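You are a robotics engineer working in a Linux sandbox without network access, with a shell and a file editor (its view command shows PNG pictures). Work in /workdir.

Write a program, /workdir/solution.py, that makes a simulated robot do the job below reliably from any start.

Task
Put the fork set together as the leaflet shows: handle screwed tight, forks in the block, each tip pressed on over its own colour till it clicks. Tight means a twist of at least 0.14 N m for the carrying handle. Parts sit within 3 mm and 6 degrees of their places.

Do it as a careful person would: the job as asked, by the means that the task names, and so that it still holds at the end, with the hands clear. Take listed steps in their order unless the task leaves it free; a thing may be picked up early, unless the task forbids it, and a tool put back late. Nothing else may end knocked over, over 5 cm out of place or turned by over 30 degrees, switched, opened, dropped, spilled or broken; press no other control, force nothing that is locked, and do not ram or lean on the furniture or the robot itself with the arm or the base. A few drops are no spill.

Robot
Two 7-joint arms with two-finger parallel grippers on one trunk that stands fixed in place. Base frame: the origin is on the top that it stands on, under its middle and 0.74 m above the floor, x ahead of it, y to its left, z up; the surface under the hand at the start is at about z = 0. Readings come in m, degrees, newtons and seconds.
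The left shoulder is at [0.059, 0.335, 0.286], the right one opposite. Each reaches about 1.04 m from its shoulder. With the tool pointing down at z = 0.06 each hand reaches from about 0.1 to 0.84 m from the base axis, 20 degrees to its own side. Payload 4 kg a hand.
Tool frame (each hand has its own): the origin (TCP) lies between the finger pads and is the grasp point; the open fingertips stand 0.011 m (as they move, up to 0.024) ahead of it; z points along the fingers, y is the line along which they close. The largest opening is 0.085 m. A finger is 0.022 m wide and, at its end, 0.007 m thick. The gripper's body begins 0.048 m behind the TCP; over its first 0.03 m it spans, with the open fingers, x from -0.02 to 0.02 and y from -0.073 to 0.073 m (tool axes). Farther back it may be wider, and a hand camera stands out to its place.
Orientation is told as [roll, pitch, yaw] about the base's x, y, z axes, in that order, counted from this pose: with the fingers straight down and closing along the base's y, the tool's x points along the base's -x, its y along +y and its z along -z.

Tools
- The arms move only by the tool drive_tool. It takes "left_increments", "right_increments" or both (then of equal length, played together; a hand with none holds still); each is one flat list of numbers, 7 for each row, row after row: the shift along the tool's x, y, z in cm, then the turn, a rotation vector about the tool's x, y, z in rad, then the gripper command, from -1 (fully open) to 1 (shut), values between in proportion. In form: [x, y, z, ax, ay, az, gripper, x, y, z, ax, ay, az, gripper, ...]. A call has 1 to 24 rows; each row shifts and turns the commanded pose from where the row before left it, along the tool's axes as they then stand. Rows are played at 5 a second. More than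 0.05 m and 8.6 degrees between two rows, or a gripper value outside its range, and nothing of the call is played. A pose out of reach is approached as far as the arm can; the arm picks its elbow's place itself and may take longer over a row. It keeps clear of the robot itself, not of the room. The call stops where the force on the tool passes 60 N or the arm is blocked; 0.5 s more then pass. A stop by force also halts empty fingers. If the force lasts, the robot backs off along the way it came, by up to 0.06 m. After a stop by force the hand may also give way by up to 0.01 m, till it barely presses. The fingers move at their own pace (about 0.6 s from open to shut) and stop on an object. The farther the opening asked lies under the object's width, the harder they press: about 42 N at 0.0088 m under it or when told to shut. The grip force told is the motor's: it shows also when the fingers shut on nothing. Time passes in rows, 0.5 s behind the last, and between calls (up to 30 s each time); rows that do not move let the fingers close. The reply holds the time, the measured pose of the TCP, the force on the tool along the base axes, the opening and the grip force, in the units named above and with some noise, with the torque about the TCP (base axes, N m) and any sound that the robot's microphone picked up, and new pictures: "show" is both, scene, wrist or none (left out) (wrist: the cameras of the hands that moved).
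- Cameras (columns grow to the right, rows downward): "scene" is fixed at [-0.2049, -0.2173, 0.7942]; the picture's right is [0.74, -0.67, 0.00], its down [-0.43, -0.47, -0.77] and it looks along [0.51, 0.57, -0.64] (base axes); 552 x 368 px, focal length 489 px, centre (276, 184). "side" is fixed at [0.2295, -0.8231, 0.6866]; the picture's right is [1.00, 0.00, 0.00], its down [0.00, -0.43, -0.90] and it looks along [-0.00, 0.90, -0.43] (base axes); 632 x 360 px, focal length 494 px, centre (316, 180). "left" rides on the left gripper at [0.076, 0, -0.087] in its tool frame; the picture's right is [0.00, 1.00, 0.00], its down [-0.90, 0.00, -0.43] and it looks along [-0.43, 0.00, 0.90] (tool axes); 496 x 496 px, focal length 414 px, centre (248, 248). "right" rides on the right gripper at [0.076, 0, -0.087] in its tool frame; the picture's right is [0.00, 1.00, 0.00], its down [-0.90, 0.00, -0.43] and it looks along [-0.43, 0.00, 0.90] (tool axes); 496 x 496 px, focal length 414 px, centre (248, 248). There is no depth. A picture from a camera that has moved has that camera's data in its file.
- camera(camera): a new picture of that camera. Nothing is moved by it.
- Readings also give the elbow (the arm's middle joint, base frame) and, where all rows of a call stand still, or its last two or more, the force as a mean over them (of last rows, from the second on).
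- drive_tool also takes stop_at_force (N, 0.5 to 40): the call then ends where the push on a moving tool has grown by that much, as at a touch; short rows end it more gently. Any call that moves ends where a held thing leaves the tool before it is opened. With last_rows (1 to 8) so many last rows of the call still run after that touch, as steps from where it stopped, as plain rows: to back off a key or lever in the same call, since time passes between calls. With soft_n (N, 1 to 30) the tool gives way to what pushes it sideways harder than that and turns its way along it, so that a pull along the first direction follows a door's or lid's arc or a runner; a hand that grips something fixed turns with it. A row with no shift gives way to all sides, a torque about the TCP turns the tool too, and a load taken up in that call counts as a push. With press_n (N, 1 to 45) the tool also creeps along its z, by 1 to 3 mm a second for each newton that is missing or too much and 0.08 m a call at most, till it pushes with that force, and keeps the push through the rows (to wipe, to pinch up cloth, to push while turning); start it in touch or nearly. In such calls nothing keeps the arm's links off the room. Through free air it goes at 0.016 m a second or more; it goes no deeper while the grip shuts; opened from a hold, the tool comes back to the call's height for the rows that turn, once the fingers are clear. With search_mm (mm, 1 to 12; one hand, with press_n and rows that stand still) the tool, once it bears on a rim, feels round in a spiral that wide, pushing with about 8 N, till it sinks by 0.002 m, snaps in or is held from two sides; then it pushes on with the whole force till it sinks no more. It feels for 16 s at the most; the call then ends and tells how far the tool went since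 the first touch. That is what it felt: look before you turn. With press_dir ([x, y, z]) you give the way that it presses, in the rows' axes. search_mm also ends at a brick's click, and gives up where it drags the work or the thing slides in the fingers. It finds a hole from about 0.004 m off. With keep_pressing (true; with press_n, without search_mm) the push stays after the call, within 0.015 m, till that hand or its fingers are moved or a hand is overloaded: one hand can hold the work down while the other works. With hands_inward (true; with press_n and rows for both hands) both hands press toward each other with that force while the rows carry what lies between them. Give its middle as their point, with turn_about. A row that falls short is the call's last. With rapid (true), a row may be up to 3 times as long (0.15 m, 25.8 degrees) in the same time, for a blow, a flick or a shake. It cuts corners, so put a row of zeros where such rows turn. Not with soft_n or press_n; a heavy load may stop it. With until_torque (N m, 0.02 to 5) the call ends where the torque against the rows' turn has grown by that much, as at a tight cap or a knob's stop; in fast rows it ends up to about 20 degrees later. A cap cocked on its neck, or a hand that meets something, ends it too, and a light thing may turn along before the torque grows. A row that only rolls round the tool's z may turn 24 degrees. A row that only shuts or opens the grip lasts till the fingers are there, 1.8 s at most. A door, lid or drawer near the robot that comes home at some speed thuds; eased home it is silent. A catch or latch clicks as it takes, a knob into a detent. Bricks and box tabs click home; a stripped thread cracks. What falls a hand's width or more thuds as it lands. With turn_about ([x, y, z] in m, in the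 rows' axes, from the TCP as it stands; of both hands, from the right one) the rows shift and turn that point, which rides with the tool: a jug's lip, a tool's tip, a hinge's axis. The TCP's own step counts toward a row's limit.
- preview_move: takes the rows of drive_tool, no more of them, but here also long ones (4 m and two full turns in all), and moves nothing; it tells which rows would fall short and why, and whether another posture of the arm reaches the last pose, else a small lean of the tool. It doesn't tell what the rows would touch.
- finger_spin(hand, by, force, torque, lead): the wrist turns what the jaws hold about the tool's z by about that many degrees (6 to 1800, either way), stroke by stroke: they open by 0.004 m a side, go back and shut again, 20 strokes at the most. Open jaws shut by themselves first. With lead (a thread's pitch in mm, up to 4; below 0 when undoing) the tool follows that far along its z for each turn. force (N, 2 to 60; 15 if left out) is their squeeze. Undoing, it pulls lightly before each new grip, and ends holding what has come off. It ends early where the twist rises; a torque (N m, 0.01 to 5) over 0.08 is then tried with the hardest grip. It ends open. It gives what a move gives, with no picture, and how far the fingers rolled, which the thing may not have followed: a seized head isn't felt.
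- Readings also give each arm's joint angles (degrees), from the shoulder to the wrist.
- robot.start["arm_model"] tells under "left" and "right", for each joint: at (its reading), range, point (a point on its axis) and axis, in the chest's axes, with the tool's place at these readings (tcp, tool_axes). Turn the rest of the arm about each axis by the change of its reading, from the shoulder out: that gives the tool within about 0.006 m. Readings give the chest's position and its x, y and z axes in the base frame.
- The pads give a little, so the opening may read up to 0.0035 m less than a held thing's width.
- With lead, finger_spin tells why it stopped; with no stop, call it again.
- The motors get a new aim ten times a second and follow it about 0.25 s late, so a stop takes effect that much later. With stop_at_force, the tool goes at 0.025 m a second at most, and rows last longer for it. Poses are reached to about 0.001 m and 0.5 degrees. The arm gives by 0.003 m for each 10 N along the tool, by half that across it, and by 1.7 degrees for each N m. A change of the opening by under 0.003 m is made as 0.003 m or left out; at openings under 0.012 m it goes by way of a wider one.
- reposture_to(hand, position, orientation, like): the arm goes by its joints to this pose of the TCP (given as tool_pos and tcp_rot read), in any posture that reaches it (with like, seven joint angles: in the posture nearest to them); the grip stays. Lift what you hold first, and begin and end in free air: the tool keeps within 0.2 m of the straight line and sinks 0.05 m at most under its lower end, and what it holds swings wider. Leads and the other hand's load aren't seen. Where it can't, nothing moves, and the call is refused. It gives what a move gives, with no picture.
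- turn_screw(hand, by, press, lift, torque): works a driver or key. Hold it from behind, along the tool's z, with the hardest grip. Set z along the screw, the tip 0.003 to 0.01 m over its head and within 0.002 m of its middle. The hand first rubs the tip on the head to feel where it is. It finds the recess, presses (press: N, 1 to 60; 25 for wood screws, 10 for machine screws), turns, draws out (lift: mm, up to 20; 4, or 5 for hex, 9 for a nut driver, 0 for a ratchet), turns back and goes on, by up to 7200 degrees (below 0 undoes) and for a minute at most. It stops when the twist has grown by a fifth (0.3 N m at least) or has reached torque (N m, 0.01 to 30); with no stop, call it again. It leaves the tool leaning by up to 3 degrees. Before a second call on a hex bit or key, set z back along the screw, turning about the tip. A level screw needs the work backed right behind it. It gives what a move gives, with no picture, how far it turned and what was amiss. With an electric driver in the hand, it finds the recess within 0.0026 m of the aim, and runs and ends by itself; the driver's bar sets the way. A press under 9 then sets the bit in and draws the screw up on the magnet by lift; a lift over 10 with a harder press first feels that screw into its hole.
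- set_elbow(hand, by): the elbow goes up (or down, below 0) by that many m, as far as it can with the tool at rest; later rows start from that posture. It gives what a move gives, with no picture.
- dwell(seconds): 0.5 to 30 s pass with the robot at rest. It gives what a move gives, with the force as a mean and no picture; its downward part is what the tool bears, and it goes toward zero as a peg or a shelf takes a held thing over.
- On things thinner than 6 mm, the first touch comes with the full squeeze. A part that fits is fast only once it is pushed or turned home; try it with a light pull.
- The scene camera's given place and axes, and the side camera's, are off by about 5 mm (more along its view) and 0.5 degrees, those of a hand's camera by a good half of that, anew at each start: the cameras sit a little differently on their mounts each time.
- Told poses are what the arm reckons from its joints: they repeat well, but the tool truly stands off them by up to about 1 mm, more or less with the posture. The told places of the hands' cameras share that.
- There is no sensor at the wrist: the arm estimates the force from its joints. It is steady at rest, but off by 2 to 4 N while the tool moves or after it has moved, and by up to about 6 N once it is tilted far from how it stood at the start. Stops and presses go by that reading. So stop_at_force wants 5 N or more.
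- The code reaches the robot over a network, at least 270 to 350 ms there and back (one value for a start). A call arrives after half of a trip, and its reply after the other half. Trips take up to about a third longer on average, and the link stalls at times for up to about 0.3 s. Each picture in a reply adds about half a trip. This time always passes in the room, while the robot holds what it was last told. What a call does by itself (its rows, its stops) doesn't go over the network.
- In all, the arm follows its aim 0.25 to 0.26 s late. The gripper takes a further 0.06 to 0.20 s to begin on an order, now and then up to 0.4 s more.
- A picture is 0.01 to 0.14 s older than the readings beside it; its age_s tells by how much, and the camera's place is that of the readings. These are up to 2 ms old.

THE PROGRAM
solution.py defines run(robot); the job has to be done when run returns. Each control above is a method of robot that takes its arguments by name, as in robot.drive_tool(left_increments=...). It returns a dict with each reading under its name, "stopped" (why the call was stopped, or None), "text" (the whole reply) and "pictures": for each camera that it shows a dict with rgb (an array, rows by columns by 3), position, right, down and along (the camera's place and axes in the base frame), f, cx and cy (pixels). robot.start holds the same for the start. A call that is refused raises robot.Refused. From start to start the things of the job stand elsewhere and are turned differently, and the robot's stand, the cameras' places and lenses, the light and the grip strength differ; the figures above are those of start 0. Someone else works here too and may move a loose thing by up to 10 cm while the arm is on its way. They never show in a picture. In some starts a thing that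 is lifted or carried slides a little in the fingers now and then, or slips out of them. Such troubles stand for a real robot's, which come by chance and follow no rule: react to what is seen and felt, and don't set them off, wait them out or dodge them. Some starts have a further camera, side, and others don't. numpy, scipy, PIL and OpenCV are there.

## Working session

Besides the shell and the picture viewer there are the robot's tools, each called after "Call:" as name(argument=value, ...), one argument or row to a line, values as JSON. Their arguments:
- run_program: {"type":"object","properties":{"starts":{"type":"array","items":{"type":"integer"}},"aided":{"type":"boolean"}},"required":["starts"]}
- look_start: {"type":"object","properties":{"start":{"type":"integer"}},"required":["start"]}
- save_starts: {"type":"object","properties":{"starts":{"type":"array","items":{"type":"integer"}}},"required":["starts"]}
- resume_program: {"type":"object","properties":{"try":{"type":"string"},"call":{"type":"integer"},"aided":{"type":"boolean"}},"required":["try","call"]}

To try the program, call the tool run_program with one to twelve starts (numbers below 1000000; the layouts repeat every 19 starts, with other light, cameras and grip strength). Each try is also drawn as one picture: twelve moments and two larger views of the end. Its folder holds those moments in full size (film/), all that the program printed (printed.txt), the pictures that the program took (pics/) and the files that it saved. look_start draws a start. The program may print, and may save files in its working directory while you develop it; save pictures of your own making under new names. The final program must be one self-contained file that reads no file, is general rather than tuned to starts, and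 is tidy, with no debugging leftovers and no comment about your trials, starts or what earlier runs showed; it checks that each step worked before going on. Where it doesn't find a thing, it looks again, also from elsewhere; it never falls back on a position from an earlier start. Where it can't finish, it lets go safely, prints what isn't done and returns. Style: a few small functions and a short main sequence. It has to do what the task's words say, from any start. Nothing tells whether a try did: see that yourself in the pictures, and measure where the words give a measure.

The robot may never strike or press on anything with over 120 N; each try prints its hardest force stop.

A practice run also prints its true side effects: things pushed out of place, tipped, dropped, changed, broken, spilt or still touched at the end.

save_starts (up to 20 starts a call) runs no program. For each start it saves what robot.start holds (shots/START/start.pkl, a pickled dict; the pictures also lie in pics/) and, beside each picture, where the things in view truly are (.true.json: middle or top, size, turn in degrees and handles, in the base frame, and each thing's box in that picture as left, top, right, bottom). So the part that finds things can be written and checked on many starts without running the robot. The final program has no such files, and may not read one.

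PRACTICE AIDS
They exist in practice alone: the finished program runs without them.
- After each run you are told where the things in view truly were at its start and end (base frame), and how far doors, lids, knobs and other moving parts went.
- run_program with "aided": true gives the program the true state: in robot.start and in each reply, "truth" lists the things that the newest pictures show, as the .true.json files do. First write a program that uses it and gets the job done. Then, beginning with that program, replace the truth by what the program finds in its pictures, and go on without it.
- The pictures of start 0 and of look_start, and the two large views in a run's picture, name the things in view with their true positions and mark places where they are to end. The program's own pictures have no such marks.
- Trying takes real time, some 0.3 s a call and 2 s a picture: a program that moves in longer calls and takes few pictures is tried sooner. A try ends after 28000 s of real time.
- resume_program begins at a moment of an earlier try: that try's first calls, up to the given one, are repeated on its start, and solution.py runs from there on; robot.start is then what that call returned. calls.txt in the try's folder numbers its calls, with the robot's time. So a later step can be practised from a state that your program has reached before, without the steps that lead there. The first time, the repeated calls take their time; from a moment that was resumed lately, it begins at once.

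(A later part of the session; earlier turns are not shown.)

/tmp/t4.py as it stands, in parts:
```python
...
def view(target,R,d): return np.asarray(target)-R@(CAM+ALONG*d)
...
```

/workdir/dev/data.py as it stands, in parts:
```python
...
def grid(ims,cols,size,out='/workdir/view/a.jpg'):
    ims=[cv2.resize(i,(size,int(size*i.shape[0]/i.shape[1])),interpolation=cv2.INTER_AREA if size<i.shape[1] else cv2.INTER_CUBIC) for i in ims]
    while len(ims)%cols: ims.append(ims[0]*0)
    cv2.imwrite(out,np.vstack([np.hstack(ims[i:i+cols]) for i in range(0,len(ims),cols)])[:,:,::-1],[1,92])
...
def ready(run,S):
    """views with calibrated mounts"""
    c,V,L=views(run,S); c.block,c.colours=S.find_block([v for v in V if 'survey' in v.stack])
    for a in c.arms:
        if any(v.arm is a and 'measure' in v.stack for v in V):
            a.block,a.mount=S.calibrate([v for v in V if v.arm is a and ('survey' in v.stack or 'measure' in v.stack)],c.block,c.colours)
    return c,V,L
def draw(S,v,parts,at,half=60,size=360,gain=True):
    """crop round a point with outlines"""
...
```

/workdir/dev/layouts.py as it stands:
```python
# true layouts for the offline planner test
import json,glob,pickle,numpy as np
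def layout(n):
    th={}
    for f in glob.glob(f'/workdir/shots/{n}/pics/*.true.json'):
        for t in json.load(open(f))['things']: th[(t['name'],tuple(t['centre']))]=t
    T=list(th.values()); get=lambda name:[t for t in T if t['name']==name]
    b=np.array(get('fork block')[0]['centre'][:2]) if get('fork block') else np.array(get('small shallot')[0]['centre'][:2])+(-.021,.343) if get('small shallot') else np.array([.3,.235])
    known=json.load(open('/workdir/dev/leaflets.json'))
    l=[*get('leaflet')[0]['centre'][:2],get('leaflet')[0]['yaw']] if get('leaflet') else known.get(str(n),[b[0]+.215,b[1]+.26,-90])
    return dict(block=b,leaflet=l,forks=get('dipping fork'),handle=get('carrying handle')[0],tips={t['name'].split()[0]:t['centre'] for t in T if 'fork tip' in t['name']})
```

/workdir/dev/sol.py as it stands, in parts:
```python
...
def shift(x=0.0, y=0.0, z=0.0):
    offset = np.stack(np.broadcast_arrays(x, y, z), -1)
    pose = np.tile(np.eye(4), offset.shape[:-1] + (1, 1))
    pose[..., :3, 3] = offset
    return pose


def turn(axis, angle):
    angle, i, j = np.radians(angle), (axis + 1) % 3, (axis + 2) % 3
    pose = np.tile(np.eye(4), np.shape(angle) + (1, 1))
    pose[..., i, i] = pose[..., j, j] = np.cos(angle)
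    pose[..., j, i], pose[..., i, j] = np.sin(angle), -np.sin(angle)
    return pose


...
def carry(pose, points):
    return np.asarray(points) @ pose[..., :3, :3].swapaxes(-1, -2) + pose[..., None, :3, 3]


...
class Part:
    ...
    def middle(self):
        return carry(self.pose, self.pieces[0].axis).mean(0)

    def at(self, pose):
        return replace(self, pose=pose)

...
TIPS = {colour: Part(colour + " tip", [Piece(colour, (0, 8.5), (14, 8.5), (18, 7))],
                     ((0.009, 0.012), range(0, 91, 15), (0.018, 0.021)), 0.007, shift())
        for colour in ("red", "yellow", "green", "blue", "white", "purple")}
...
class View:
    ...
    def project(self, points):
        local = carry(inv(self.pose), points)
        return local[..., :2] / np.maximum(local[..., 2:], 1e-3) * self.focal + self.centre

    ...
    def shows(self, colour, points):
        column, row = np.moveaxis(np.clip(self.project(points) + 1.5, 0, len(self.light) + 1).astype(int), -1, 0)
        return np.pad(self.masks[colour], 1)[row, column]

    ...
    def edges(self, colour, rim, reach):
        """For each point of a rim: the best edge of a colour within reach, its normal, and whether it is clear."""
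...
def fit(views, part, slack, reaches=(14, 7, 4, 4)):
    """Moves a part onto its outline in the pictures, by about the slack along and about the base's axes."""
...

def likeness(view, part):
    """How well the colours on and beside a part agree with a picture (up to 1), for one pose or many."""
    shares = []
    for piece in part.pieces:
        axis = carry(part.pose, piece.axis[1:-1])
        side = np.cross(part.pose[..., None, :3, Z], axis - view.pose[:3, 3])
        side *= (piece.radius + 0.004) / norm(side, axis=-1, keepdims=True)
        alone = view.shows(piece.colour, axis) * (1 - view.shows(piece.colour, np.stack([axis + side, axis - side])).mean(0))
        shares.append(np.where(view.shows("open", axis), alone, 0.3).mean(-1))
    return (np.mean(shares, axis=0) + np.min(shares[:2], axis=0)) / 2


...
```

```bash
cd /workdir && cat src/e_job.py; cat dev/build.sh; cat dev/hook.py; cat dev/e6.py
```

```text
# ---------------------------------------------------------------- finding things

def scan(cell, tilt=0):
    """Pictures of the whole work space from high up."""
    views = []
    for x, y in ((0.22, 0.32), (0.43, 0.32), (0.43, 0.59), (0.22, 0.59),
                 (0.22, 0.05), (0.43, 0.05), (0.43, -0.22), (0.22, -0.22)):
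        if y < cell.edges[Y] + 0.05:
            try:
                views.append(cell.look(cell.arms[y < 0], (x, y, 0), 0.46, tilt))
            except Trouble as trouble:
                print(f"No picture of x = {x}, y = {y}: {trouble}")
    return views


def measure_block(cell, arm, views=()):
    """Finds the block precisely, and with it how the hand's camera sits on its mount."""
    close = []
    for tilt in (0, 30, 30):
        close.append(cell.look(arm, cell.block[:3, 3], 0.31, tilt, unlike=close))
    arm.block, arm.mount = calibrate(close + [view for view in views if view.arm is arm], cell.block, cell.colours)
    return close


def survey(cell):
    views = []
    for tilt in (0, 15, 30):
        views += scan(cell, tilt)
        if find_block(views):
            break
    else:
        raise Trouble("the block is not in sight")
    cell.block, cell.colours = find_block(views)
    for arm in cell.arms[::-1]:
        views += measure_block(cell, arm, views)
        cell.block = arm.block
    for view in views:
        cell.floor.add(view)
    cell.fixtures = [(cell.block, *box, 0) for box in BLOCK]
    for foot, side in product(cell.floor.leaflets(), (0, 1)):
        ridge = foot @ turn(Y, LEAFLET_LEAN) @ shift(z=LEAFLET_LENGTH) @ turn(Y, -side * LEAFLET_LEAN)
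        cell.fixtures.append((ridge, (0, -LEAFLET_WIDTH / 2, -LEAFLET_LENGTH), (0.05, LEAFLET_WIDTH / 2, 0), 0))
    cell.notice(views)


def locate(cell, kind):
    """A loose part of a kind: the uppermost, or else the farthest to the right."""
    for tilt in (0, 30, None):
        parts = [part for part in cell.loose if part.name == kind.name]
        if parts:
            return min(parts, key=lambda part: part.middle[Y])
        if tilt is not None:
            cell.notice(scan(cell, tilt))
    raise Trouble(f"no loose {kind.name} is in sight")


# ---------------------------------------------------------------- taking and placing

SPINS = turn(Z, np.arange(0, 360, 10))


def grips(kind):
    """Tool poses in a part's frame and how much less each is liked, the best first."""
    heights, leans, depths = kind.grips
    height, lean, side, depth = combinations(heights, leans, (1, -1), depths)
    costs = np.abs(height - heights[0]) * 60 + np.abs(lean - leans[0]) / 60 + (depth - depths[0]) * 60
    poses = shift(z=height) @ turn(Y, lean * side) @ DOWN @ shift(z=-depth)
    return [(costs[k], poses[k]) for k in np.argsort(costs) if lean[k] or side[k] > 0]


def taking(grasps):
    return np.stack([grasps @ shift(z=-0.06), grasps, shift(z=0.02) @ grasps @ shift(z=-0.02)], 1)


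def placing(seats, kind):
    return np.stack([shift(z=kind.lead + 0.014) @ seats, seats, seats @ shift(z=-0.05)], 1)


def clutter(cell, part, grasps):
    """How much the fingertips would come down on something other than bare table."""
    tips = carry(grasps, lattice(*finger_boxes(part.width + SPARE)[0][:2], 0.004) * np.array([[[1, 1, 1]], [[1, -1, 1]]])[:, None])
    covered = ~cell.floor.is_bare(tips)
    return sum(weight * (covered & (tips[..., Z] < height)).any((0, 2)) for height, weight in ((0.012, 1), (0.032, 0.5)))


def options(cell, arm, part, place):
    """The grasps with which an arm can both take a part and set it in its place, and their costs."""
    planner, found, best = cell.planner(arm, without=part, alone=True), [], np.inf
    planner.hand = hand_spheres(part.width + SPARE)
    for cost, grip in grips(part):
        if cost > best:
            break
        grasps = part.pose @ SPINS @ grip
        grasps = grasps[grasps[:, Z, Z] < -0.4]
        grasps = grasps[np.isfinite(planner.costs(taking(grasps)))]
        if len(grasps):
            first, second = np.sort(planner.costs(placing(place @ SPINS @ grip, part)))[:2]
            costs = cost + min(second, first + 1) + clutter(cell, part, grasps) + np.abs(grasps[:, Z, Y])
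            found += zip(costs, grasps)
            best = min(best, np.min(costs + planner.costs(taking(grasps))))
    return best, [(cost, grasp) for cost, grasp in found if np.isfinite(cost)]


def fetch(cell, kind, place):
    """Picks up a part that is to go to a place in the block's frame; gives the arm and the part in its hand."""
    part = locate(cell, kind)
    cell.loose.remove(part)
    choices = [(*options(cell, arm, part, arm.block @ place), arm) for arm in cell.arms]
    for _, found, arm in sorted(choices, key=lambda choice: choice[0] + 0.3 * choice[2].parked):
        if found:
            try:
                cell.park(cell.other(arm))
                costs, grasps = map(np.array, zip(*found))
                arm.opening = part.width + SPARE
                grip = inv(part.pose) @ cell.travel(arm, taking(grasps), costs)[1]
                break
            except Trouble as trouble:
                print("  ", trouble)
    else:
        raise Trouble(f"the {part.name} can't be gripped where it lies")
    view = cell.snap(arm)
    seen = fit([view], part, LEVEL)
    share = likeness(view, replace(seen, pieces=seen.pieces[:1]))
    _settled(seen, share)
    if share < 0.5 or norm(seen.middle - part.middle) > 0.01:
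        raise Trouble(f"the {part.name} has moved")
    grasp = min(seen.pose @ SPINS @ grip, key=lambda pose: norm(pose - arm.pose))
    arm.go(grasp @ shift(z=-0.03))
    arm.feel(grasp, 9)
    arm.jaws(0)
    held = seen.at(inv(arm.pose) @ seen.pose)
    arm.go(taking(grasp[None])[0, 2])
    if not arm.holds(held):
        raise Trouble(f"the {part.name} is not in the hand")
    return arm, between_pads(held)


def between_pads(held):
    """A held part as the shut jaws set it: with its axis in their middle plane."""
    x, _, z = held.pose[:3, 3]
    return held.at(shift(x, 0, z) @ turn(Y, np.degrees(np.arctan2(held.pose[X, Z], held.pose[Z, Z]))))


def set_down(cell, arm, held, place):
    """Lowers a held part into its place, lets go and draws the hand back."""
    cell.snap(arm)
    above, seat, away = cell.travel(arm, placing(arm.block @ place @ SPINS @ inv(held.pose), held), held=held)
    cell.snap(arm)
    forward = np.cross(seat[:3, Y], (0, 0, 1))
    for along, across in ((0, 0), (1, 0), (-1, 0), (0, 1), (0, -1), (2, 0), (-2, 0), (3, 0), (-3, 0)):
        offset = shift(*(along * forward + across * seat[:3, Y]) * (0.006 if held.lead > 0.1 else 0.002))
        arm.go(offset @ above)
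        arm.feel(shift(z=-0.006) @ offset @ seat)
        height = arm.pose[Z, 3] - seat[Z, 3]
        print("   height", along, across, round(height * 1e3, 1), arm.reading("wrist_force"))
        if not arm.holds(held):
            raise Trouble(f"the {held.name} slipped out of the hand")
        if height < held.lead / 2:
            break
        cell.snap(arm)
        arm.go(offset @ above)
    else:
        raise RuntimeError("not seated")
    arm.jaws(held.width + SPARE)
    arm.follow([offset @ away], 0.02)
    cell.fitted.append(held.at(cell.block @ place))


def over(cell, arm, place, opening, heights):
    """Takes this hand or else the other straight over a place; gives the arm and its poses at some heights there."""
    plans = place @ SPINS[:, None] @ shift(z=heights) @ DOWN
    if cell.planner(arm, alone=True).costs(cell.block @ plans).min() > 1.5:
        arm = cell.other(arm)
    cell.park(cell.other(arm))
    arm.opening = opening
    return arm, cell.travel(arm, arm.block @ plans, np.abs(arm.solve(arm.block @ plans[:, 0])[:, 6]) / 400)


def fit_handle(cell):
    arm, held = fetch(cell, HANDLE, shift(z=0.004))
    set_down(cell, arm, held, shift(z=0.004))
    arm, (above, on) = over(cell, arm, shift(), 0.055, (0.16, 0.117))
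    cell.snap(arm)
    arm.go(on)
    for _ in range(4):
        reply = cell.call("finger_spin", hand=arm.name, by=720, lead=1, torque=0.2)
        print("   spin", reply["t"], reply["fingers rolled"], reply["strokes"], reply["stopped"])
        if reply["stopped"]:
            break
    arm.play([np.zeros(6)])
    arm.follow([shift(z=0.05) @ arm.pose])


def fit_fork(cell, hole):
    arm, held = fetch(cell, FORK, shift(y=HOLES[hole]))
    set_down(cell, arm, held, shift(y=HOLES[hole]))


def fit_tip(cell, hole):
    place = shift(0, HOLES[hole], 0.086)
    arm, held = fetch(cell, TIPS[cell.colours[hole]], place)
    cell.heard = ""
    set_down(cell, arm, held, place)
    arm, (above, on) = over(cell, arm, place, 0, (0.062, 0.046))
    arm.go(on)
    for force in (35, 45):
        if "snap" not in cell.heard:
            arm.play([np.zeros(6)] * 8, press_n=force)
            print("   press", force, arm.pose[Z, 3], cell.heard)
    arm.go(above)


def attempt(step, cell, *arguments):
    for _ in range(3):
        try:
            return step(cell, *arguments)
        except Trouble as trouble:
            print("TROUBLE", trouble)
            for arm in cell.arms:
                arm.opening = WIDE if arm.pose[Z, 3] > 0.35 else max(arm.opening, 0.03)
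            views = scan(cell)
            cell.loose = []
            cell.notice(views)
    raise RuntimeError("gave up")


def run(robot):
    cell = Cell(robot)
    survey(cell)
    attempt(fit_handle, cell)
    for hole in (2, 1, 0, 3, 4, 5):
        attempt(fit_fork, cell, hole)
    cell.look(cell.arms[0], cell.block[:3, 3] + (0, 0, 0.07), 0.33, 45)
    for hole in range(6):
        attempt(fit_tip, cell, hole)
    cell.look(cell.arms[0], cell.block[:3, 3] + (0, 0, 0.07), 0.33, 45)
    for arm in cell.arms:
        cell.park(arm)
#!/bin/bash
# dev/build.sh [scenario.py]  -> solution.py with dev hook;  dev/build.sh final -> clean
cd /workdir; cat src/?_*.py > dev/sol.py
if [ "$1" = final ]; then cp dev/sol.py solution.py; else cat dev/sol.py dev/hook.py $1 > solution.py; fi


# ================================================================ DEV HOOK
import pickle as _pk, time as _tm, traceback as _tb, sys as _sys
np.set_printoptions(precision=4, suppress=True, linewidth=190)
_LOG = []
class _Proxy:
    def __init__(s, robot):
        s._r = robot; s.start = robot.start; s.Refused = robot.Refused; s.n = 0
        if 'arm_model' not in s.start: s.start['arm_model'] = _pk.load(open('/workdir/shots/0/start.pkl', 'rb'))['arm_model']
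        s._keep('start', {}, robot.start)
    def _keep(s, name, k, r):
        r = dict(r); r['pictures'] = {c: {a: b for a, b in p.items() if a != 'rgb'} for c, p in (r.get('pictures') or {}).items()}
        stack = '/'.join(f.name for f in _tb.extract_stack() if f.name[0] not in '<_' and f.filename == __file__ and f.name not in ('run', 'call', 'play', 'f'))
        _LOG.append((s.n, name, k, r, stack))
    def __getattr__(s, name):
        def f(**k):
            s.n += 1
            try: r = getattr(s._r, name)(**k)
            except s.Refused as e: print(f'  [{s.n}] REFUSED', name, e); raise
            s._keep(name, k, r)
            if r.get('stopped') and 'as much as was asked' not in r['stopped'] or r.get('heard'):
                print(f'  [{s.n} t={r.get("t")}] {_LOG[-1][4]} STOP', r.get('stopped'), 'HEARD', r.get('heard'))
            return r
        return f
def _wrap(owner, name):
    def deco(g):
        old = owner[name] if isinstance(owner, dict) else getattr(owner, name)
        def _new(*a, **k): return g(old, *a, **k)
        if isinstance(owner, dict): owner[name] = _new
        else: setattr(owner, name, _new)
    return deco
@_wrap(Arm, 'follow')
def _follow(old, arm, poses, *a, **k):
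    way = [arm.pose]
    for p in poses: way += line(way[-1], p)
    q = arm.trace(arm.angles, way)[-1]; ok = old(arm, poses, *a, **k)
    d = norm(arm.frames(q)[2][:3, 3] - arm.frames(arm.angles)[2][:3, 3]); e = norm(step_between(arm.pose, poses[-1])[:3])
    if ok and (d > 0.015 or e > 0.003): print(f'  [{len(_LOG)-1}] DEVIATES {_LOG[-1][4]} elbow {d*1e3:.0f} tcp {e*1e3:.1f}', q.round(), arm.angles.round())
    return ok
_NAMES = {'handle': ('carrying handle', .055), 'fork': ('dipping fork', -.0175), **{c + ' tip': (c + ' fork tip', .009) for c in TIPS}}
def _truth(part):
    tr = next((l[3].get('truth') for l in _LOG[::-1] if l[1] == 'camera'), None)
    name, z = _NAMES[part.name]; c = carry(part.pose, [(0, 0, z)])[0]
    ts = [t for t in tr or [] if t['name'] == name]
    return (min(ts, key=lambda t: norm(t['centre'] - c)), c) if ts else (None, c)
def _tag(cell=None): return f'[{len(_LOG)-1} t={next(l[3]["t"] for l in _LOG[::-1] if "t" in l[3]):.0f}]'
def _settled(p, share):
    t, c = _truth(p)
    print(_tag(), 'settle', p.name, c, round(share, 2), t and ('err', ((c - t['centre']) * 1e3).round(1), t['yaw'], t['tilt']))
_HELD = {}
@_wrap(globals(), 'fetch')
def _fetch(old, cell, *a, **k):
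    arm, held = old(cell, *a, **k); _HELD[arm.name] = held
    print(_tag(), 'fetched', held.name, arm.name, 'lean', round(np.degrees(np.arctan2(held.pose[0, 2], -held.pose[2, 2]))), 'roll', round(np.degrees(np.arcsin(arm.pose[2, 1]))), 'gap', arm.reading('finger_gap'), arm.reading('gripper_force'))
    return arm, held
@_wrap(Cell, 'snap')
def _snap(old, cell, arm):
    v = old(cell, arm)
    for a in cell.arms:
        if a.name in _HELD and a.holds(_HELD[a.name]):
            p = _HELD[a.name]; p = p.at(a.pose @ p.pose); t, c = _truth(p)
            if t: print('   ', _tag(), 'in hand: true-model (tool axes)', ((t['centre'] - c) @ a.pose[:3, :3] * 1e3).round(1), 'tilt', t['tilt'], round(np.degrees(np.arccos(min(p.pose[2, 2], 1)))), 'gap', a.reading('finger_gap'))
    return v
_run = run
def run(robot):
    t0 = _tm.process_time(); _LOG.clear(); out = _sys.stdout
    if type(robot).__name__ != 'Fake': _sys.stdout = open('dbg.txt', 'w', buffering=1)
    try:
        globals().get('_scenario', _run)(_Proxy(robot))
    except Exception:
        print(_tb.format_exc())
    print('cpu', round(_tm.process_time() - t0), 'calls', len(_LOG), 'pics', sum(l[1] == 'camera' for l in _LOG))
    _pk.dump(_LOG, open('log.pkl', 'wb'))
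    _sys.stdout = out
def _probe(cell, arm, held, place, offs):
    above, seat, away = cell.travel(arm, placing(arm.block @ place @ SPINS @ inv(held.pose), held), held=held)
    forward = np.cross(seat[:3, Y], (0, 0, 1))
    for a, b, mm in offs:
        off = shift(*(a * forward + b * seat[:3, Y]) / 1000)
        arm.go(off @ above); arm.feel(shift(z=-0.006) @ off @ seat)
        rel = lambda: ((arm.pose[:3, 3] - seat[:3, 3]) @ np.array([forward, seat[:3, Y], (0, 0, 1)]).T * 1e3).round(1)
        r0, t0 = rel(), cell.state['t']
        try:
            arm.play([np.zeros(6)] * 3, press_n=10, search_mm=mm, press_dir=(-arm.pose[Z, :3]).tolist())
        except cell.robot.Refused as e: pass
        print('off', a, b, mm, r0, '->', rel(), np.degrees(step_between(seat, arm.pose)[3:]).round(1), 'dt', round(cell.state['t'] - t0, 1), arm.reading('wrist_force'), {k: v for k, v in cell.state.items() if not k.startswith(('left', 'right', 'chest', 'text', 'pict', 'truth', 't', 'stopped'))})
        arm.go(shift(z=.02) @ arm.pose); cell.snap(arm)
        if not arm.holds(held): return
    arm.go(above); arm.feel(shift(z=-0.006) @ seat); arm.jaws(held.width + SPARE); arm.follow([away], 0.02); cell.fitted.append(held.at(cell.block @ place))
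def _scenario(robot):
    cell = Cell(robot); survey(cell)
    fit_fork(cell, 1)
    place = shift(0, HOLES[1], 0.086)
    _probe(cell, *fetch(cell, TIPS['yellow'], place), place, [(0, 0, 6), (4, 0, 6), (0, -4, 6), (-6, 1, 8), (8, 0, 10)])
    _probe(cell, *fetch(cell, HANDLE, shift(z=.004)), shift(z=.004), [(0, 0, 6), (2.5, 0, 6), (0, -3, 6), (-4, 1, 6), (6, 0, 8)])
```

```bash
cd /workdir && cat dev/data.py dev/t_hover.py dev/fake.py dev/pt.sh dev/odd.py dev/calls.py; ls runs; cat runs/013*/dbg.txt
```

```text
import pickle,glob,cv2,numpy as np,sys
sys.path[:0]=['/workdir/dev']
np.set_printoptions(precision=3,suppress=True,linewidth=190)
def load(run):
    """[(call no, hand, picture, state, truth, stack)], log"""
    d=glob.glob(f'/workdir/runs/{run}')[0]; L=pickle.load(open(d+'/log.pkl','rb'))
    files=sorted([f for f in glob.glob(d+'/pics/*.png') if '/000_' not in f],key=lambda f:int(f.split('/')[-1].split('_')[0])); out=[]; st=None
    for n,name,k,r,stack in L:
        if name=='camera':
            p=dict(r['pictures'][k['camera']]); f=files[len(out)]; assert k['camera'] in f
            p['rgb']=cv2.imread(f)[:,:,::-1].copy(); p['file']=f; out.append((n,k['camera'],p,st,r.get('truth'),stack))
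        elif 'left_tool_pos' in r: st=r
    return out,L
def grid(ims,cols,size,out='/workdir/view/a.jpg'):
    ims=[cv2.resize(i,(size,int(size*i.shape[0]/i.shape[1])),interpolation=cv2.INTER_AREA if size<i.shape[1] else cv2.INTER_CUBIC) for i in ims]
    while len(ims)%cols: ims.append(ims[0]*0)
    cv2.imwrite(out,np.vstack([np.hstack(ims[i:i+cols]) for i in range(0,len(ims),cols)])[:,:,::-1],[1,92])
def views(run,S):
    D,L=load(run)
    class R: start=L[0][3]
    c=S.Cell(R); V=[]
    for n,h,p,st,tr,stack in D:
        c.state=st; v=S.View(p,c.arms[h=='right']); v.rgb=p['rgb']; v.truth=tr; v.stack=stack; v.n=n; v.file=p['file']; V.append(v)
    return c,V,L
def truths(V):
    return list({(t['name'],tuple(t['centre'])):t for v in V for t in v.truth or []}.values())
def ready(run,S):
    """views with calibrated mounts"""
    c,V,L=views(run,S); c.block,c.colours=S.find_block([v for v in V if 'survey' in v.stack])
    for a in c.arms:
        if any(v.arm is a and 'measure' in v.stack for v in V):
            a.block,a.mount=S.calibrate([v for v in V if v.arm is a and ('survey' in v.stack or 'measure' in v.stack)],c.block,c.colours)
    return c,V,L
def draw(S,v,parts,at,half=60,size=360,gain=True):
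    """crop round a point with outlines"""
    cx,cy=v.project(np.array([at]))[0]; k=size/(2*half)
    M=np.array([[k,0,size/2-k*cx],[0,k,size/2-k*cy]]); im=cv2.warpAffine(v.rgb,M,(size,size),flags=cv2.INTER_CUBIC)
    if gain: im=np.clip((im/255.)**0.7*300,0,255).astype(np.uint8)
    for p,col in zip(parts,[(255,255,0),(0,255,255),(255,0,255)]*20):
        for h in [q.hull for q in p.pieces]:
            for x,y in v.project(v.rim(S.carry(p.pose,h),50))@M[:,:2].T+M[:,2]: cv2.circle(im,(int(round(x)),int(round(y))),1,col,-1)
    return im
import sys,time,pickle; sys.path[:0]=['/workdir/dev']
from data import *; import sol as S
from sol import shift,turn,X,Y,Z
rng=np.random.default_rng(0); res={}; ims=[]
for run in sorted(glob.glob('runs/012*')):
    c,V,L=ready(run[5:],S)
    for v in V:
        if not v.stack.endswith('fetch/snap'): continue
        key='handle' if 'handle' in v.stack else 'dipping' if 'fork' in v.stack else 'tip'
        tcp=(v.tool@shift(z=.075))[:3,3]; T=[t for t in v.truth if key in t['name']]
        if not T: continue
        t=min(T,key=lambda t:np.linalg.norm((t['centre']-tcp)*(.2,1,1)))
        if np.linalg.norm(t['centre']-tcp)>.09 or key=='tip' and t['tilt']: continue
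        if key=='tip': kind=S.TIPS[t['name'].split()[0]]; z=.009; P=[shift(*t['centre'])@shift(z=-z)]
        elif key=='handle': kind=S.HANDLE; z=.055; P=[shift(*t['centre'])@turn(Z,t['yaw']+k)@turn(Y,90)@shift(z=-z) for k in (0,180)]
        else: kind=S.FORK; z=-.0175; P=[shift(*t['centre'])@turn(Z,t['yaw']+90)@turn(Y,90)@shift(z=-z)]
        t0=time.time()
        p,sh=max(((p,S.likeness(v,p)) for q in P for p in [S.fit([v],kind.at(shift(*rng.normal(0,.0015,2))@q),S.LEVEL)]),key=lambda x:x[1])
        e=(S.carry(p.pose,[(0,0,z)])[0]-t['centre'])@(p.pose if key!='tip' else v.tool)[:3,:3]*1e3
        res.setdefault(kind.name,[]).append((*e,sh,time.time()-t0))
        if np.linalg.norm(e)>2 or sh<.6: print(run,v.n,kind.name,e.round(1),round(sh,2)); ims.append(draw(S,v,[p],p.middle,50 if key=='tip' else 170,400))
for k,r in res.items(): r=np.array(r); print(k,len(r),'mean',r.mean(0).round(2),'sd',r.std(0).round(2),'minshare',r[:,3].min().round(2))
grid(ims[:12],4,400)
# kinematic stand-in for the robot (pinv tracking on the exact chain)
import pickle, numpy as np, sys
sys.path.insert(0,'/workdir/dev')
exec(open('/workdir/dev/base0.py').read()); exec(open('/workdir/dev/kin0.py').read())
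class Fake:
    fake=True
    class Refused(Exception): pass
    def __init__(s,n):
        s.start=pickle.load(open(f'/workdir/shots/{n}/start.pkl','rb')); s.K={h:Kin(s.start,h) for h in('left','right')}
        s.q={h:np.array(s.start[h+'_joint angles'],float) for h in s.K}; s.gap={h:.085 for h in s.K}; s.t=0; s.worst=99; s.width={h:0 for h in s.K}; s.rep=0
    def reply(s):
        r=dict(stopped=None,t=round(s.t,1),text='')
        for h,k in s.K.items():
            p,R,_,_=k.fk(s.q[h]); r[h+'_tool_pos']=list(p); r[h+'_tcp_rot']=list(Rot.from_matrix(R@DOWN).as_euler('xyz',degrees=True)); r[h+'_joint angles']=list(s.q[h]); r[h+'_finger_gap']=max(s.gap[h],s.width[h]); r[h+'_gripper_force']=0; r[h+'_wrist_force']=[0,0,0]
        return r
    def drive_tool(s,**k):
        for h in s.K:
            if h+'_increments' not in k: continue
            rows=np.reshape(k[h+'_increments'],(-1,7)); assert len(rows)<=24
            p1,R1=s.K[h].fk(s.q[h])[:2]
            for row in rows:
                assert np.linalg.norm(row[:3])<=5 and np.degrees(np.linalg.norm(row[3:6]))<=8.6 and -1<=row[6]<=1,row
                p1=p1+R1@row[:3]/100; R1=R1@Rot.from_rotvec(row[3:6]).as_matrix(); s.gap[h]=(1-row[6])*.0425
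                for g in (.5,1,1):
                    p,R,P,A=s.K[h].fk(s.q[h]); e=np.r_[p1-p,Rot.from_matrix(R1@R.T).as_rotvec()]*g
                    J=np.r_[np.cross(A,p-P).T,A.T]; s.q[h]=s.q[h]+np.degrees(J.T@np.linalg.solve(J@J.T+1e-6*np.eye(6),e))
                s.worst=min(s.worst,s.K[h].margin(s.q[h])); s.t+=max(.2,np.linalg.norm(row[:3])/2.5 if 'stop_at_force' in k else 0)
        s.t+=.9; return s.reply()
    def reposture_to(s,hand,position,orientation,like):
        s.t+=1+np.abs(s.q[hand]-like).max()/20; s.q[hand]=np.array(like); s.rep+=1; return s.reply()
    def camera(s,camera):
        s.t+=.4; p=dict(s.start['pictures'][camera]); p['rgb']=np.zeros((496,496,3),np.uint8)+np.uint8([80,90,80]); return dict(pictures={camera:p})
cd /workdir; dev/build.sh; export OMP_NUM_THREADS=1; echo $@ | tr ' ' '\n' | xargs -P2 -n1 python dev/plan_test.py 2>&1 | grep -v "^  " | sort -ns | sed "s,f:,,g; s,  no free way,,g" | head -45
# print only the unusual lines of dbg.txt
import sys,re,glob,numpy as np
for d in sorted(glob.glob(f'/workdir/runs/{sys.argv[1]}*')):
    print('==',d.split('/')[-1]); last=''; k=0
    for l in open(d+'/dbg.txt'):
        l=l.rstrip(); nums=lambda s:np.array([float(x) for x in re.findall(r'-?\d+\.?\d*',s)])
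        if 'fetched' in l: last=l; continue
        if 'in hand' in l:
            v=nums(l.split('axes)')[1])
            if np.abs(v[:3]).max()<1.6 and abs(v[3]-v[4])<2: continue
            l=l.replace('true-model (tool axes) ','')
        elif 'settle' in l:
            if 'err' in l and np.abs(nums(l.split('err')[1])[:3]).max()<1.6 and nums(l.split('err')[0])[-1]>.65: continue
            last=''
        elif l.startswith('   height 0 0') and abs(nums(l)[2])<2.5: continue
        elif 'HEARD snap' in l or 'press 35' in l and 'snap' in l or 'spin' in l or 'the twist at' in l or not l.strip() or l.startswith('  File') or 'Traceback' in l or 'DEVIATES' in l and nums(l.split('elbow')[1])[1]<6 and nums(l.split('elbow')[1])[0]<25: continue
        if last: print(last); last=''
        print(re.sub(r'  +',' ',l)[:170])
import sys,pickle,glob,numpy as np
L=pickle.load(open(glob.glob(f'/workdir/runs/{sys.argv[1]}')[0]+'/log.pkl','rb'))
for n,name,k,r,stack in L:
    if int(sys.argv[2])<=n<=int(sys.argv[3]):
        h=k.get('hand') or k.get('camera') or ('left' if 'left_increments' in k else 'right')
        if name=='camera':
            print(n,'cam',h,[(t['centre'],t['yaw'],t['tilt']) for t in r.get('truth') or [] if len(sys.argv)>4 and sys.argv[4] in t['name']]); continue
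        print(n,r['t'],stack[-22:],h[0],len(k.get(h+'_increments',[]))//7,r[h+'_tool_pos'],np.round(r[h+'_tcp_rot']).astype(int),r[h+'_wrist_force'],r[h+'_finger_gap'],r[h+'_gripper_force'],(r['stopped'] or '')[:50],r.get('heard') or '')
002_start0
003_start0
004_start12
005_start12
006_start12
007_start12
008_start12
009_start18
009_start2
009_start7
009_start9
010_start0
010_start1
010_start11
010_start3
010_start4
010_start5
010_start6
010_start8
012_start100
012_start101
012_start102
012_start103
012_start104
012_start105
012_start106
012_start107
012_start108
012_start109
013_start100
013_start107
  [50] DEVIATES fit_fork/fetch/travel/follow elbow 9 tcp 4.0 [36. 58. 23. 55. -6. 67. 52.] [37. 58. 20. 56. -4. 67. 51.]
[52 t=106] settle fork [0.3855 0.1921 0.03  ] 0.43 ('err', array([-1.5,  0.1,  0. ]), -93.0, 90)
Traceback (most recent call last):
  File "solution.py", line 1106, in run
    globals().get('_scenario', _run)(_Proxy(robot))
    ~~~~~~~~~~~~~~~~~~~~~~~~~~~~~~~~^^^^^^^^^^^^^^^
  File "solution.py", line 1129, in _scenario
    fit_fork(cell, 1)
    ~~~~~~~~^^^^^^^^^
  File "solution.py", line 993, in fit_fork
    arm, held = fetch(cell, FORK, shift(y=HOLES[hole]))
                ~~~~~^^^^^^^^^^^^^^^^^^^^^^^^^^^^^^^^^^
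  File "solution.py", line 1065, in _new
    def _new(*a, **k): return g(old, *a, **k)
                              ~^^^^^^^^^^^^^^
  File "solution.py", line 1090, in _fetch
    arm, held = old(cell, *a, **k); _HELD[arm.name] = held
                ~~~^^^^^^^^^^^^^^^
  File "solution.py", line 924, in fetch
    raise Trouble(f"the {part.name} has moved")
<run_path>.Trouble: the fork has moved

cpu 7 calls 53 pics 13
[46 t=96] settle fork [0.3289 0.1797 0.03  ] 0.0 ('err', array([1.9, 0.7, 0. ]), -71.0, 90)
Traceback (most recent call last):
  File "solution.py", line 1106, in run
    globals().get('_scenario', _run)(_Proxy(robot))
    ~~~~~~~~~~~~~~~~~~~~~~~~~~~~~~~~^^^^^^^^^^^^^^^
  File "solution.py", line 1129, in _scenario
    fit_fork(cell, 1)
    ~~~~~~~~^^^^^^^^^
  File "solution.py", line 993, in fit_fork
    arm, held = fetch(cell, FORK, shift(y=HOLES[hole]))
                ~~~~~^^^^^^^^^^^^^^^^^^^^^^^^^^^^^^^^^^
  File "solution.py", line 1065, in _new
    def _new(*a, **k): return g(old, *a, **k)
                              ~^^^^^^^^^^^^^^
  File "solution.py", line 1090, in _fetch
    arm, held = old(cell, *a, **k); _HELD[arm.name] = held
                ~~~^^^^^^^^^^^^^^^
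  File "solution.py", line 924, in fetch
    raise Trouble(f"the {part.name} has moved")
<run_path>.Trouble: the fork has moved

cpu 7 calls 47 pics 13
```

```bash
cd /workdir && python - <<'E'
s=open('src/b_see.py').read()
s=s.replace('''def likeness(view, part):''','''def agreement(view, part):
    """The share of a part's outline that runs along edges in a picture."""
    rim = view.rim(carry(part.pose, part.pieces[0].hull))
    misses = norm(view.edges(part.pieces[0].colour, rim, 8)[0] - view.project(rim), axis=1)
    in_sight = view.shows("open", rim)
    return np.sum(in_sight & (misses < 1.6)) / max(in_sight.sum(), 15)


def likeness(view, part):''')
open('src/b_see.py','w').write(s)
E
dev/build.sh
cat > dev/t_agree.py <<'E'
import sys,time,pickle; sys.path[:0]=['/workdir/dev']
from data import *; import sol as S
from sol import shift,turn,X,Y,Z
rng=np.random.default_rng(0); res={}; ims=[]
for run in sorted(glob.glob('runs/01[23]*')):
    c,V,L=ready(run[5:],S)
    for v in V:
        if not v.stack.endswith('fetch/snap'): continue
        key='handle' if 'handle' in v.stack else 'dipping' if 'fork' in v.stack else 'tip'
        tcp=(v.tool@shift(z=.075))[:3,3]; T=[t for t in v.truth if key in t['name']]
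        if not T: continue
        t=min(T,key=lambda t:np.linalg.norm((t['centre']-tcp)*(.2,1,1)))
        if np.linalg.norm(t['centre']-tcp)>.09 or key=='tip' and t['tilt']: continue
        if key=='tip': kind=S.TIPS[t['name'].split()[0]]; z=.009; P=[shift(*t['centre'])@shift(z=-z)]
        elif key=='handle': kind=S.HANDLE; z=.055; P=[shift(*t['centre'])@turn(Z,t['yaw']+k)@turn(Y,90)@shift(z=-z) for k in (0,90,180,270)]
        else: kind=S.FORK; z=-.0175; P=[shift(*t['centre'])@turn(Z,t['yaw']+90)@turn(Y,90)@shift(z=-z)]
        p,sh=max(((p,S.likeness(v,p)) for q in P for p in [S.fit([v],kind.at(shift(*rng.normal(0,.0015,2))@q),S.LEVEL)]),key=lambda x:x[1])
        side=v.tool[:2,1]*(.017 if key=='dipping' else .03)
        bad=S.fit([v],p.at(shift(*side)@p.pose),S.LEVEL)
        res.setdefault(kind.name,[]).append((S.agreement(v,p),S.agreement(v,bad),np.linalg.norm(bad.middle[:2]-p.middle[:2]-side)))
        if res[kind.name][-1][0]<.6: ims.append(draw(S,v,[p],p.middle,50 if key=='tip' else 170,400)); print(run,v.n,kind.name,res[kind.name][-1][0])
for k,r in res.items(): r=np.array(r); print(k,len(r),'good',np.sort(r[:,0])[:8].round(2),'bad',np.sort(r[:,1])[-8:].round(2))
grid(ims[:12],4,400)
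E
python dev/t_agree.py
```

```text
runs/012_start102 73 handle 0.5166666666666667
runs/012_start104 54 handle 0.21666666666666667
runs/012_start104 201 fork 0.43333333333333335
runs/012_start104 237 fork 0.5333333333333333
runs/012_start104 266 fork 0.4166666666666667
runs/012_start105 75 handle 0.55
runs/012_start105 243 fork 0.5666666666666667
runs/012_start105 334 yellow tip 0.55
runs/012_start106 62 handle 0.55
runs/012_start107 46 handle 0.5
runs/012_start109 65 handle 0.31666666666666665
handle 10 good [0.22 0.32 0.5  0.52 0.55 0.55 0.72 0.73] bad [0.22 0.22 0.23 0.25 0.28 0.29 0.32 0.46]
fork 57 good [0.42 0.43 0.53 0.57 0.63 0.63 0.63 0.68] bad [0.45 0.48 0.48 0.52 0.56 0.56 0.84 0.87]
red tip 10 good [0.78 0.8  0.8  0.82 0.85 0.87 0.92 0.93] bad [0.25 0.25 0.27 0.33 0.35 0.37 0.37 0.38]
yellow tip 10 good [0.55 0.67 0.67 0.7  0.72 0.73 0.77 0.82] bad [0.22 0.25 0.25 0.26 0.28 0.32 0.33 0.33]
green tip 9 good [0.72 0.83 0.88 0.9  0.97 1.   1.   1.  ] bad [0.18 0.22 0.25 0.27 0.28 0.32 0.32 0.33]
blue tip 7 good [0.9  0.98 0.98 0.98 1.   1.   1.  ] bad [0.23 0.23 0.25 0.27 0.28 0.32 0.33]
white tip 8 good [0.77 0.87 0.9  0.93 0.95 0.97 1.   1.  ] bad [0.25 0.27 0.28 0.3  0.32 0.33 0.35 0.37]
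purple tip 6 good [0.62 0.73 0.75 0.8  0.85 0.97] bad [0.17 0.23 0.32 0.32 0.37 0.4 ]
```

```bash
cd /workdir && python - <<'E'
s=open('src/e_job.py').read()
s=s.replace("share = likeness(view, replace(seen, pieces=seen.pieces[:1]))","share = likeness(view, seen) + agreement(view, seen)")
open('src/e_job.py','w').write(s)
s=open('dev/odd.py').read()
s=s.replace("elif 'HEARD snap' in l","elif 'DEVIATES' in l and 'fit_tip/go' in l or 'HEARD snap' in l")
open('dev/odd.py','w').write(s)
E
cat dev/plan_test.py; dev/build.sh dev/e6.py
```

```text
import sys,time,traceback; sys.path[:0]=['/workdir/dev']
import sol as S, fake, numpy as np
from layouts import layout
from sol import shift,turn,Y,Z
np.set_printoptions(precision=0,suppress=True,linewidth=200)
def setup(n,flip=0):
    L=layout(n); r=fake.Fake(n); c=S.Cell(r); b=L['block']
    c.block=shift(b[0]+.006,b[1],.15); c.colours=list(S.TIPS); c.edges=b+(.335,.505); c.floor.bare[:]=True
    for a in c.arms: a.block=c.block
    feet=[shift(*l[:2])@turn(Z,l[2]+90)@shift(-.0965) for l in (L['leaflet'],[b[0]+.235,b[1]-.655,-90])]
    c.fixtures=[(c.block,*box,0) for box in S.BLOCK]
    for foot in feet:
      for side in (0,1):
        ridge = foot @ turn(Y, 30) @ shift(z=.306) @ turn(Y, -side * 30); c.fixtures.append((ridge,(0,-.21,-.306),(.05,.21,0),0))
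    c.loose=[S.FORK.at(shift(*t['centre'])@turn(Z,t['yaw']+90)@turn(Y,90)@shift(z=.0175)) for t in L['forks']]
    t=L['handle']; c.loose.append(S.HANDLE.at(shift(*t['centre'])@turn(Z,t['yaw']+flip)@turn(Y,90)@shift(z=-.055)))
    c.loose+=[S.TIPS[k].at(shift(*p[:2])) for k,p in L['tips'].items()]
    return r,c
S.Cell.snap=lambda s,a:None
S.fit=lambda v,p,*a:(p,1)
S._settled=lambda *a:0
S.Arm.holds=lambda s,p:True
def test(n,flip):
    r,c=setup(n,flip); t0=time.time(); out=[]
    for a in c.arms: c.park(a)
    jobs=[(S.HANDLE,shift())]+[(S.FORK,shift(y=S.HOLES[h])) for h in (2,1,0,3,4,5)]+[(S.TIPS[c.colours[h]],shift(0,S.HOLES[h],.085)) for h in range(6)]
    for kind,place in jobs:
        part=S.locate(c,kind); stage='take'
        try:
            arm,held=S.fetch(c,kind,place); lean=np.degrees(np.arctan2(held.pose[0,2],-held.pose[2,2])); roll=np.degrees(np.arcsin(arm.pose[2,1])); stage='set'
            S.set_down(c,arm,held,place); az=np.degrees(np.arctan2(arm.pose[1,2],arm.pose[0,2])); stage='over'
            if kind is not S.FORK: S.over(c,arm,place,*((.055,(.16,.117)) if kind is S.HANDLE else (0,(.062,.046))))
            out.append(f'{kind.name[0]}:{arm.name[0].upper()}{lean:.0f}'+(f'/{roll:.0f}@{az:.0f}' if 'tip' not in kind.name else ''))
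        except S.Trouble as e:
            out.append(f'{kind.name[0]}:FAIL({stage} {str(e)[-12:]})'); c.loose=[p for p in c.loose if p is not part]; c.fitted.append(kind.at(c.block@place))
    print(n,' '.join(out),f'| t={r.t:.0f} rep={r.rep} lim={r.worst:.0f} cpu={time.time()-t0:.0f}',flush=True)
S.print=lambda *a:None
if __name__=='__main__':
    for a in sys.argv[1:]: test(int(a)%19,180*(int(a)//19))
```

Call:
run_program(
  starts=[107,100],
  aided=true,
)

```text
start 107: the program ran to its end; ended at 391 s after 153 calls; force stops 0; side effects: none; picture: runs/014_start107/film.png
truly, at the start (base frame, m): dipping fork middle [0.261, 0.372, 0.03], turned -71.0 degrees; dipping fork middle [0.274, 0.334, 0.03], turned -71.0 degrees; dipping fork middle [0.287, 0.295, 0.03], turned -71.0 degrees; dipping fork middle [0.301, 0.256, 0.03], turned -71.0 degrees; dipping fork middle [0.314, 0.217, 0.03], turned -71.0 degrees; dipping fork middle [0.327, 0.179, 0.03], turned -71.0 degrees; carrying handle middle [0.269, -0.077, 0.016], turned -121.0 degrees; red fork tip middle [0.549, -0.244, 0.009], turned -17.0 degrees; yellow fork tip middle [0.529, -0.117, 0.009], turned -167.0 degrees; green fork tip middle [0.254, 0.057, 0.009], turned -167.0 degrees; blue fork tip middle [0.158, -0.159, 0.009], turned -149.0 degrees; white fork tip middle [0.199, 0.027, 0.009], turned 15.0 degrees; purple fork tip middle [0.219, -0.191, 0.009], turned -53.0 degrees; fork block middle [0.4, -0.065, 0.081], turned -90.0 degrees; notched rest middle [0.312, 0.282, 0.016], turned -71.0 degrees; leaflet middle [0.624, 0.15, 0.133], turned -92.0 degrees
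truly, at the end (base frame, m): dipping fork middle [0.26, 0.373, 0.03], turned -71.0 degrees; dipping fork middle [0.274, 0.334, 0.03], turned -71.0 degrees; dipping fork middle [0.287, 0.294, 0.03], turned -71.0 degrees; dipping fork middle [0.301, 0.256, 0.03], turned -71.0 degrees; dipping fork middle [0.314, 0.218, 0.03], turned -71.0 degrees; dipping fork middle [0.402, 0.027, 0.133], turned 140.0 degrees; carrying handle middle [0.404, -0.066, 0.209], turned -154.0 degrees; red fork tip middle [0.549, -0.244, 0.009], turned -17.0 degrees; yellow fork tip middle [0.402, 0.026, 0.245], turned 176.0 degrees; green fork tip middle [0.254, 0.057, 0.009], turned -167.0 degrees; blue fork tip middle [0.158, -0.159, 0.009], turned -149.0 degrees; white fork tip middle [0.199, 0.027, 0.009], turned 15.0 degrees; purple fork tip middle [0.219, -0.191, 0.009], turned -53.0 degrees; fork block middle [0.398, -0.066, 0.081], turned -89.0 degrees; leaflet middle [0.624, 0.15, 0.133], turned -92.0 degrees; lemongrass chunk middle [0.301, -0.528, 0.019], turned -80.0 degrees

start 100: the program ran to its end; ended at 381 s after 162 calls; force stops 0; side effects: none; picture: runs/014_start100/film.png
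truly, at the start (base frame, m): dipping fork middle [0.396, 0.397, 0.03], turned -93.0 degrees; dipping fork middle [0.394, 0.356, 0.03], turned -93.0 degrees; dipping fork middle [0.393, 0.315, 0.03], turned -93.0 degrees; dipping fork middle [0.391, 0.274, 0.03], turned -93.0 degrees; dipping fork middle [0.389, 0.233, 0.03], turned -93.0 degrees; dipping fork middle [0.387, 0.192, 0.03], turned -93.0 degrees; carrying handle middle [0.203, -0.096, 0.016], turned -175.0 degrees; red fork tip middle [0.292, -0.017, 0.009], turned 105.0 degrees; yellow fork tip middle [0.172, 0.032, 0.009], turned -81.0 degrees; green fork tip middle [0.254, -0.171, 0.009], turned 20.0 degrees; blue fork tip middle [0.248, 0.049, 0.009], turned -19.0 degrees; white fork tip middle [0.39, -0.319, 0.009], turned -40.0 degrees; purple fork tip middle [0.319, -0.177, 0.009], turned -90.0 degrees; notched rest middle [0.411, 0.294, 0.016], turned -93.0 degrees; leaflet middle [0.627, 0.204, 0.133], turned -89.0 degrees; fork block middle [0.4, -0.065, 0.081], turned -90.0 degrees
truly, at the end (base frame, m): dipping fork middle [0.396, 0.398, 0.03], turned -92.0 degrees; dipping fork middle [0.394, 0.357, 0.03], turned -92.0 degrees; dipping fork middle [0.393, 0.315, 0.03], turned -93.0 degrees; dipping fork middle [0.391, 0.275, 0.03], turned -92.0 degrees; dipping fork middle [0.389, 0.234, 0.03], turned -92.0 degrees; dipping fork middle [0.402, 0.026, 0.133], turned -7.0 degrees; carrying handle middle [0.66, -0.029, 0.016], turned -82.0 degrees; red fork tip middle [0.292, -0.017, 0.009], turned 105.0 degrees; yellow fork tip middle [0.402, 0.027, 0.245], turned -60.0 degrees; green fork tip middle [0.254, -0.171, 0.009], turned 20.0 degrees; blue fork tip middle [0.248, 0.049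, 0.009], turned -19.0 degrees; white fork tip middle [0.39, -0.319, 0.009], turned -40.0 degrees; purple fork tip middle [0.319, -0.177, 0.009], turned -90.0 degrees; fork block middle [0.397, -0.066, 0.081], turned -89.0 degrees; lemongrass chunk middle [0.301, -0.528, 0.019], turned -80.0 degrees; lime chunk middle [0.361, -0.528, 0.021], turned -82.0 degrees
```

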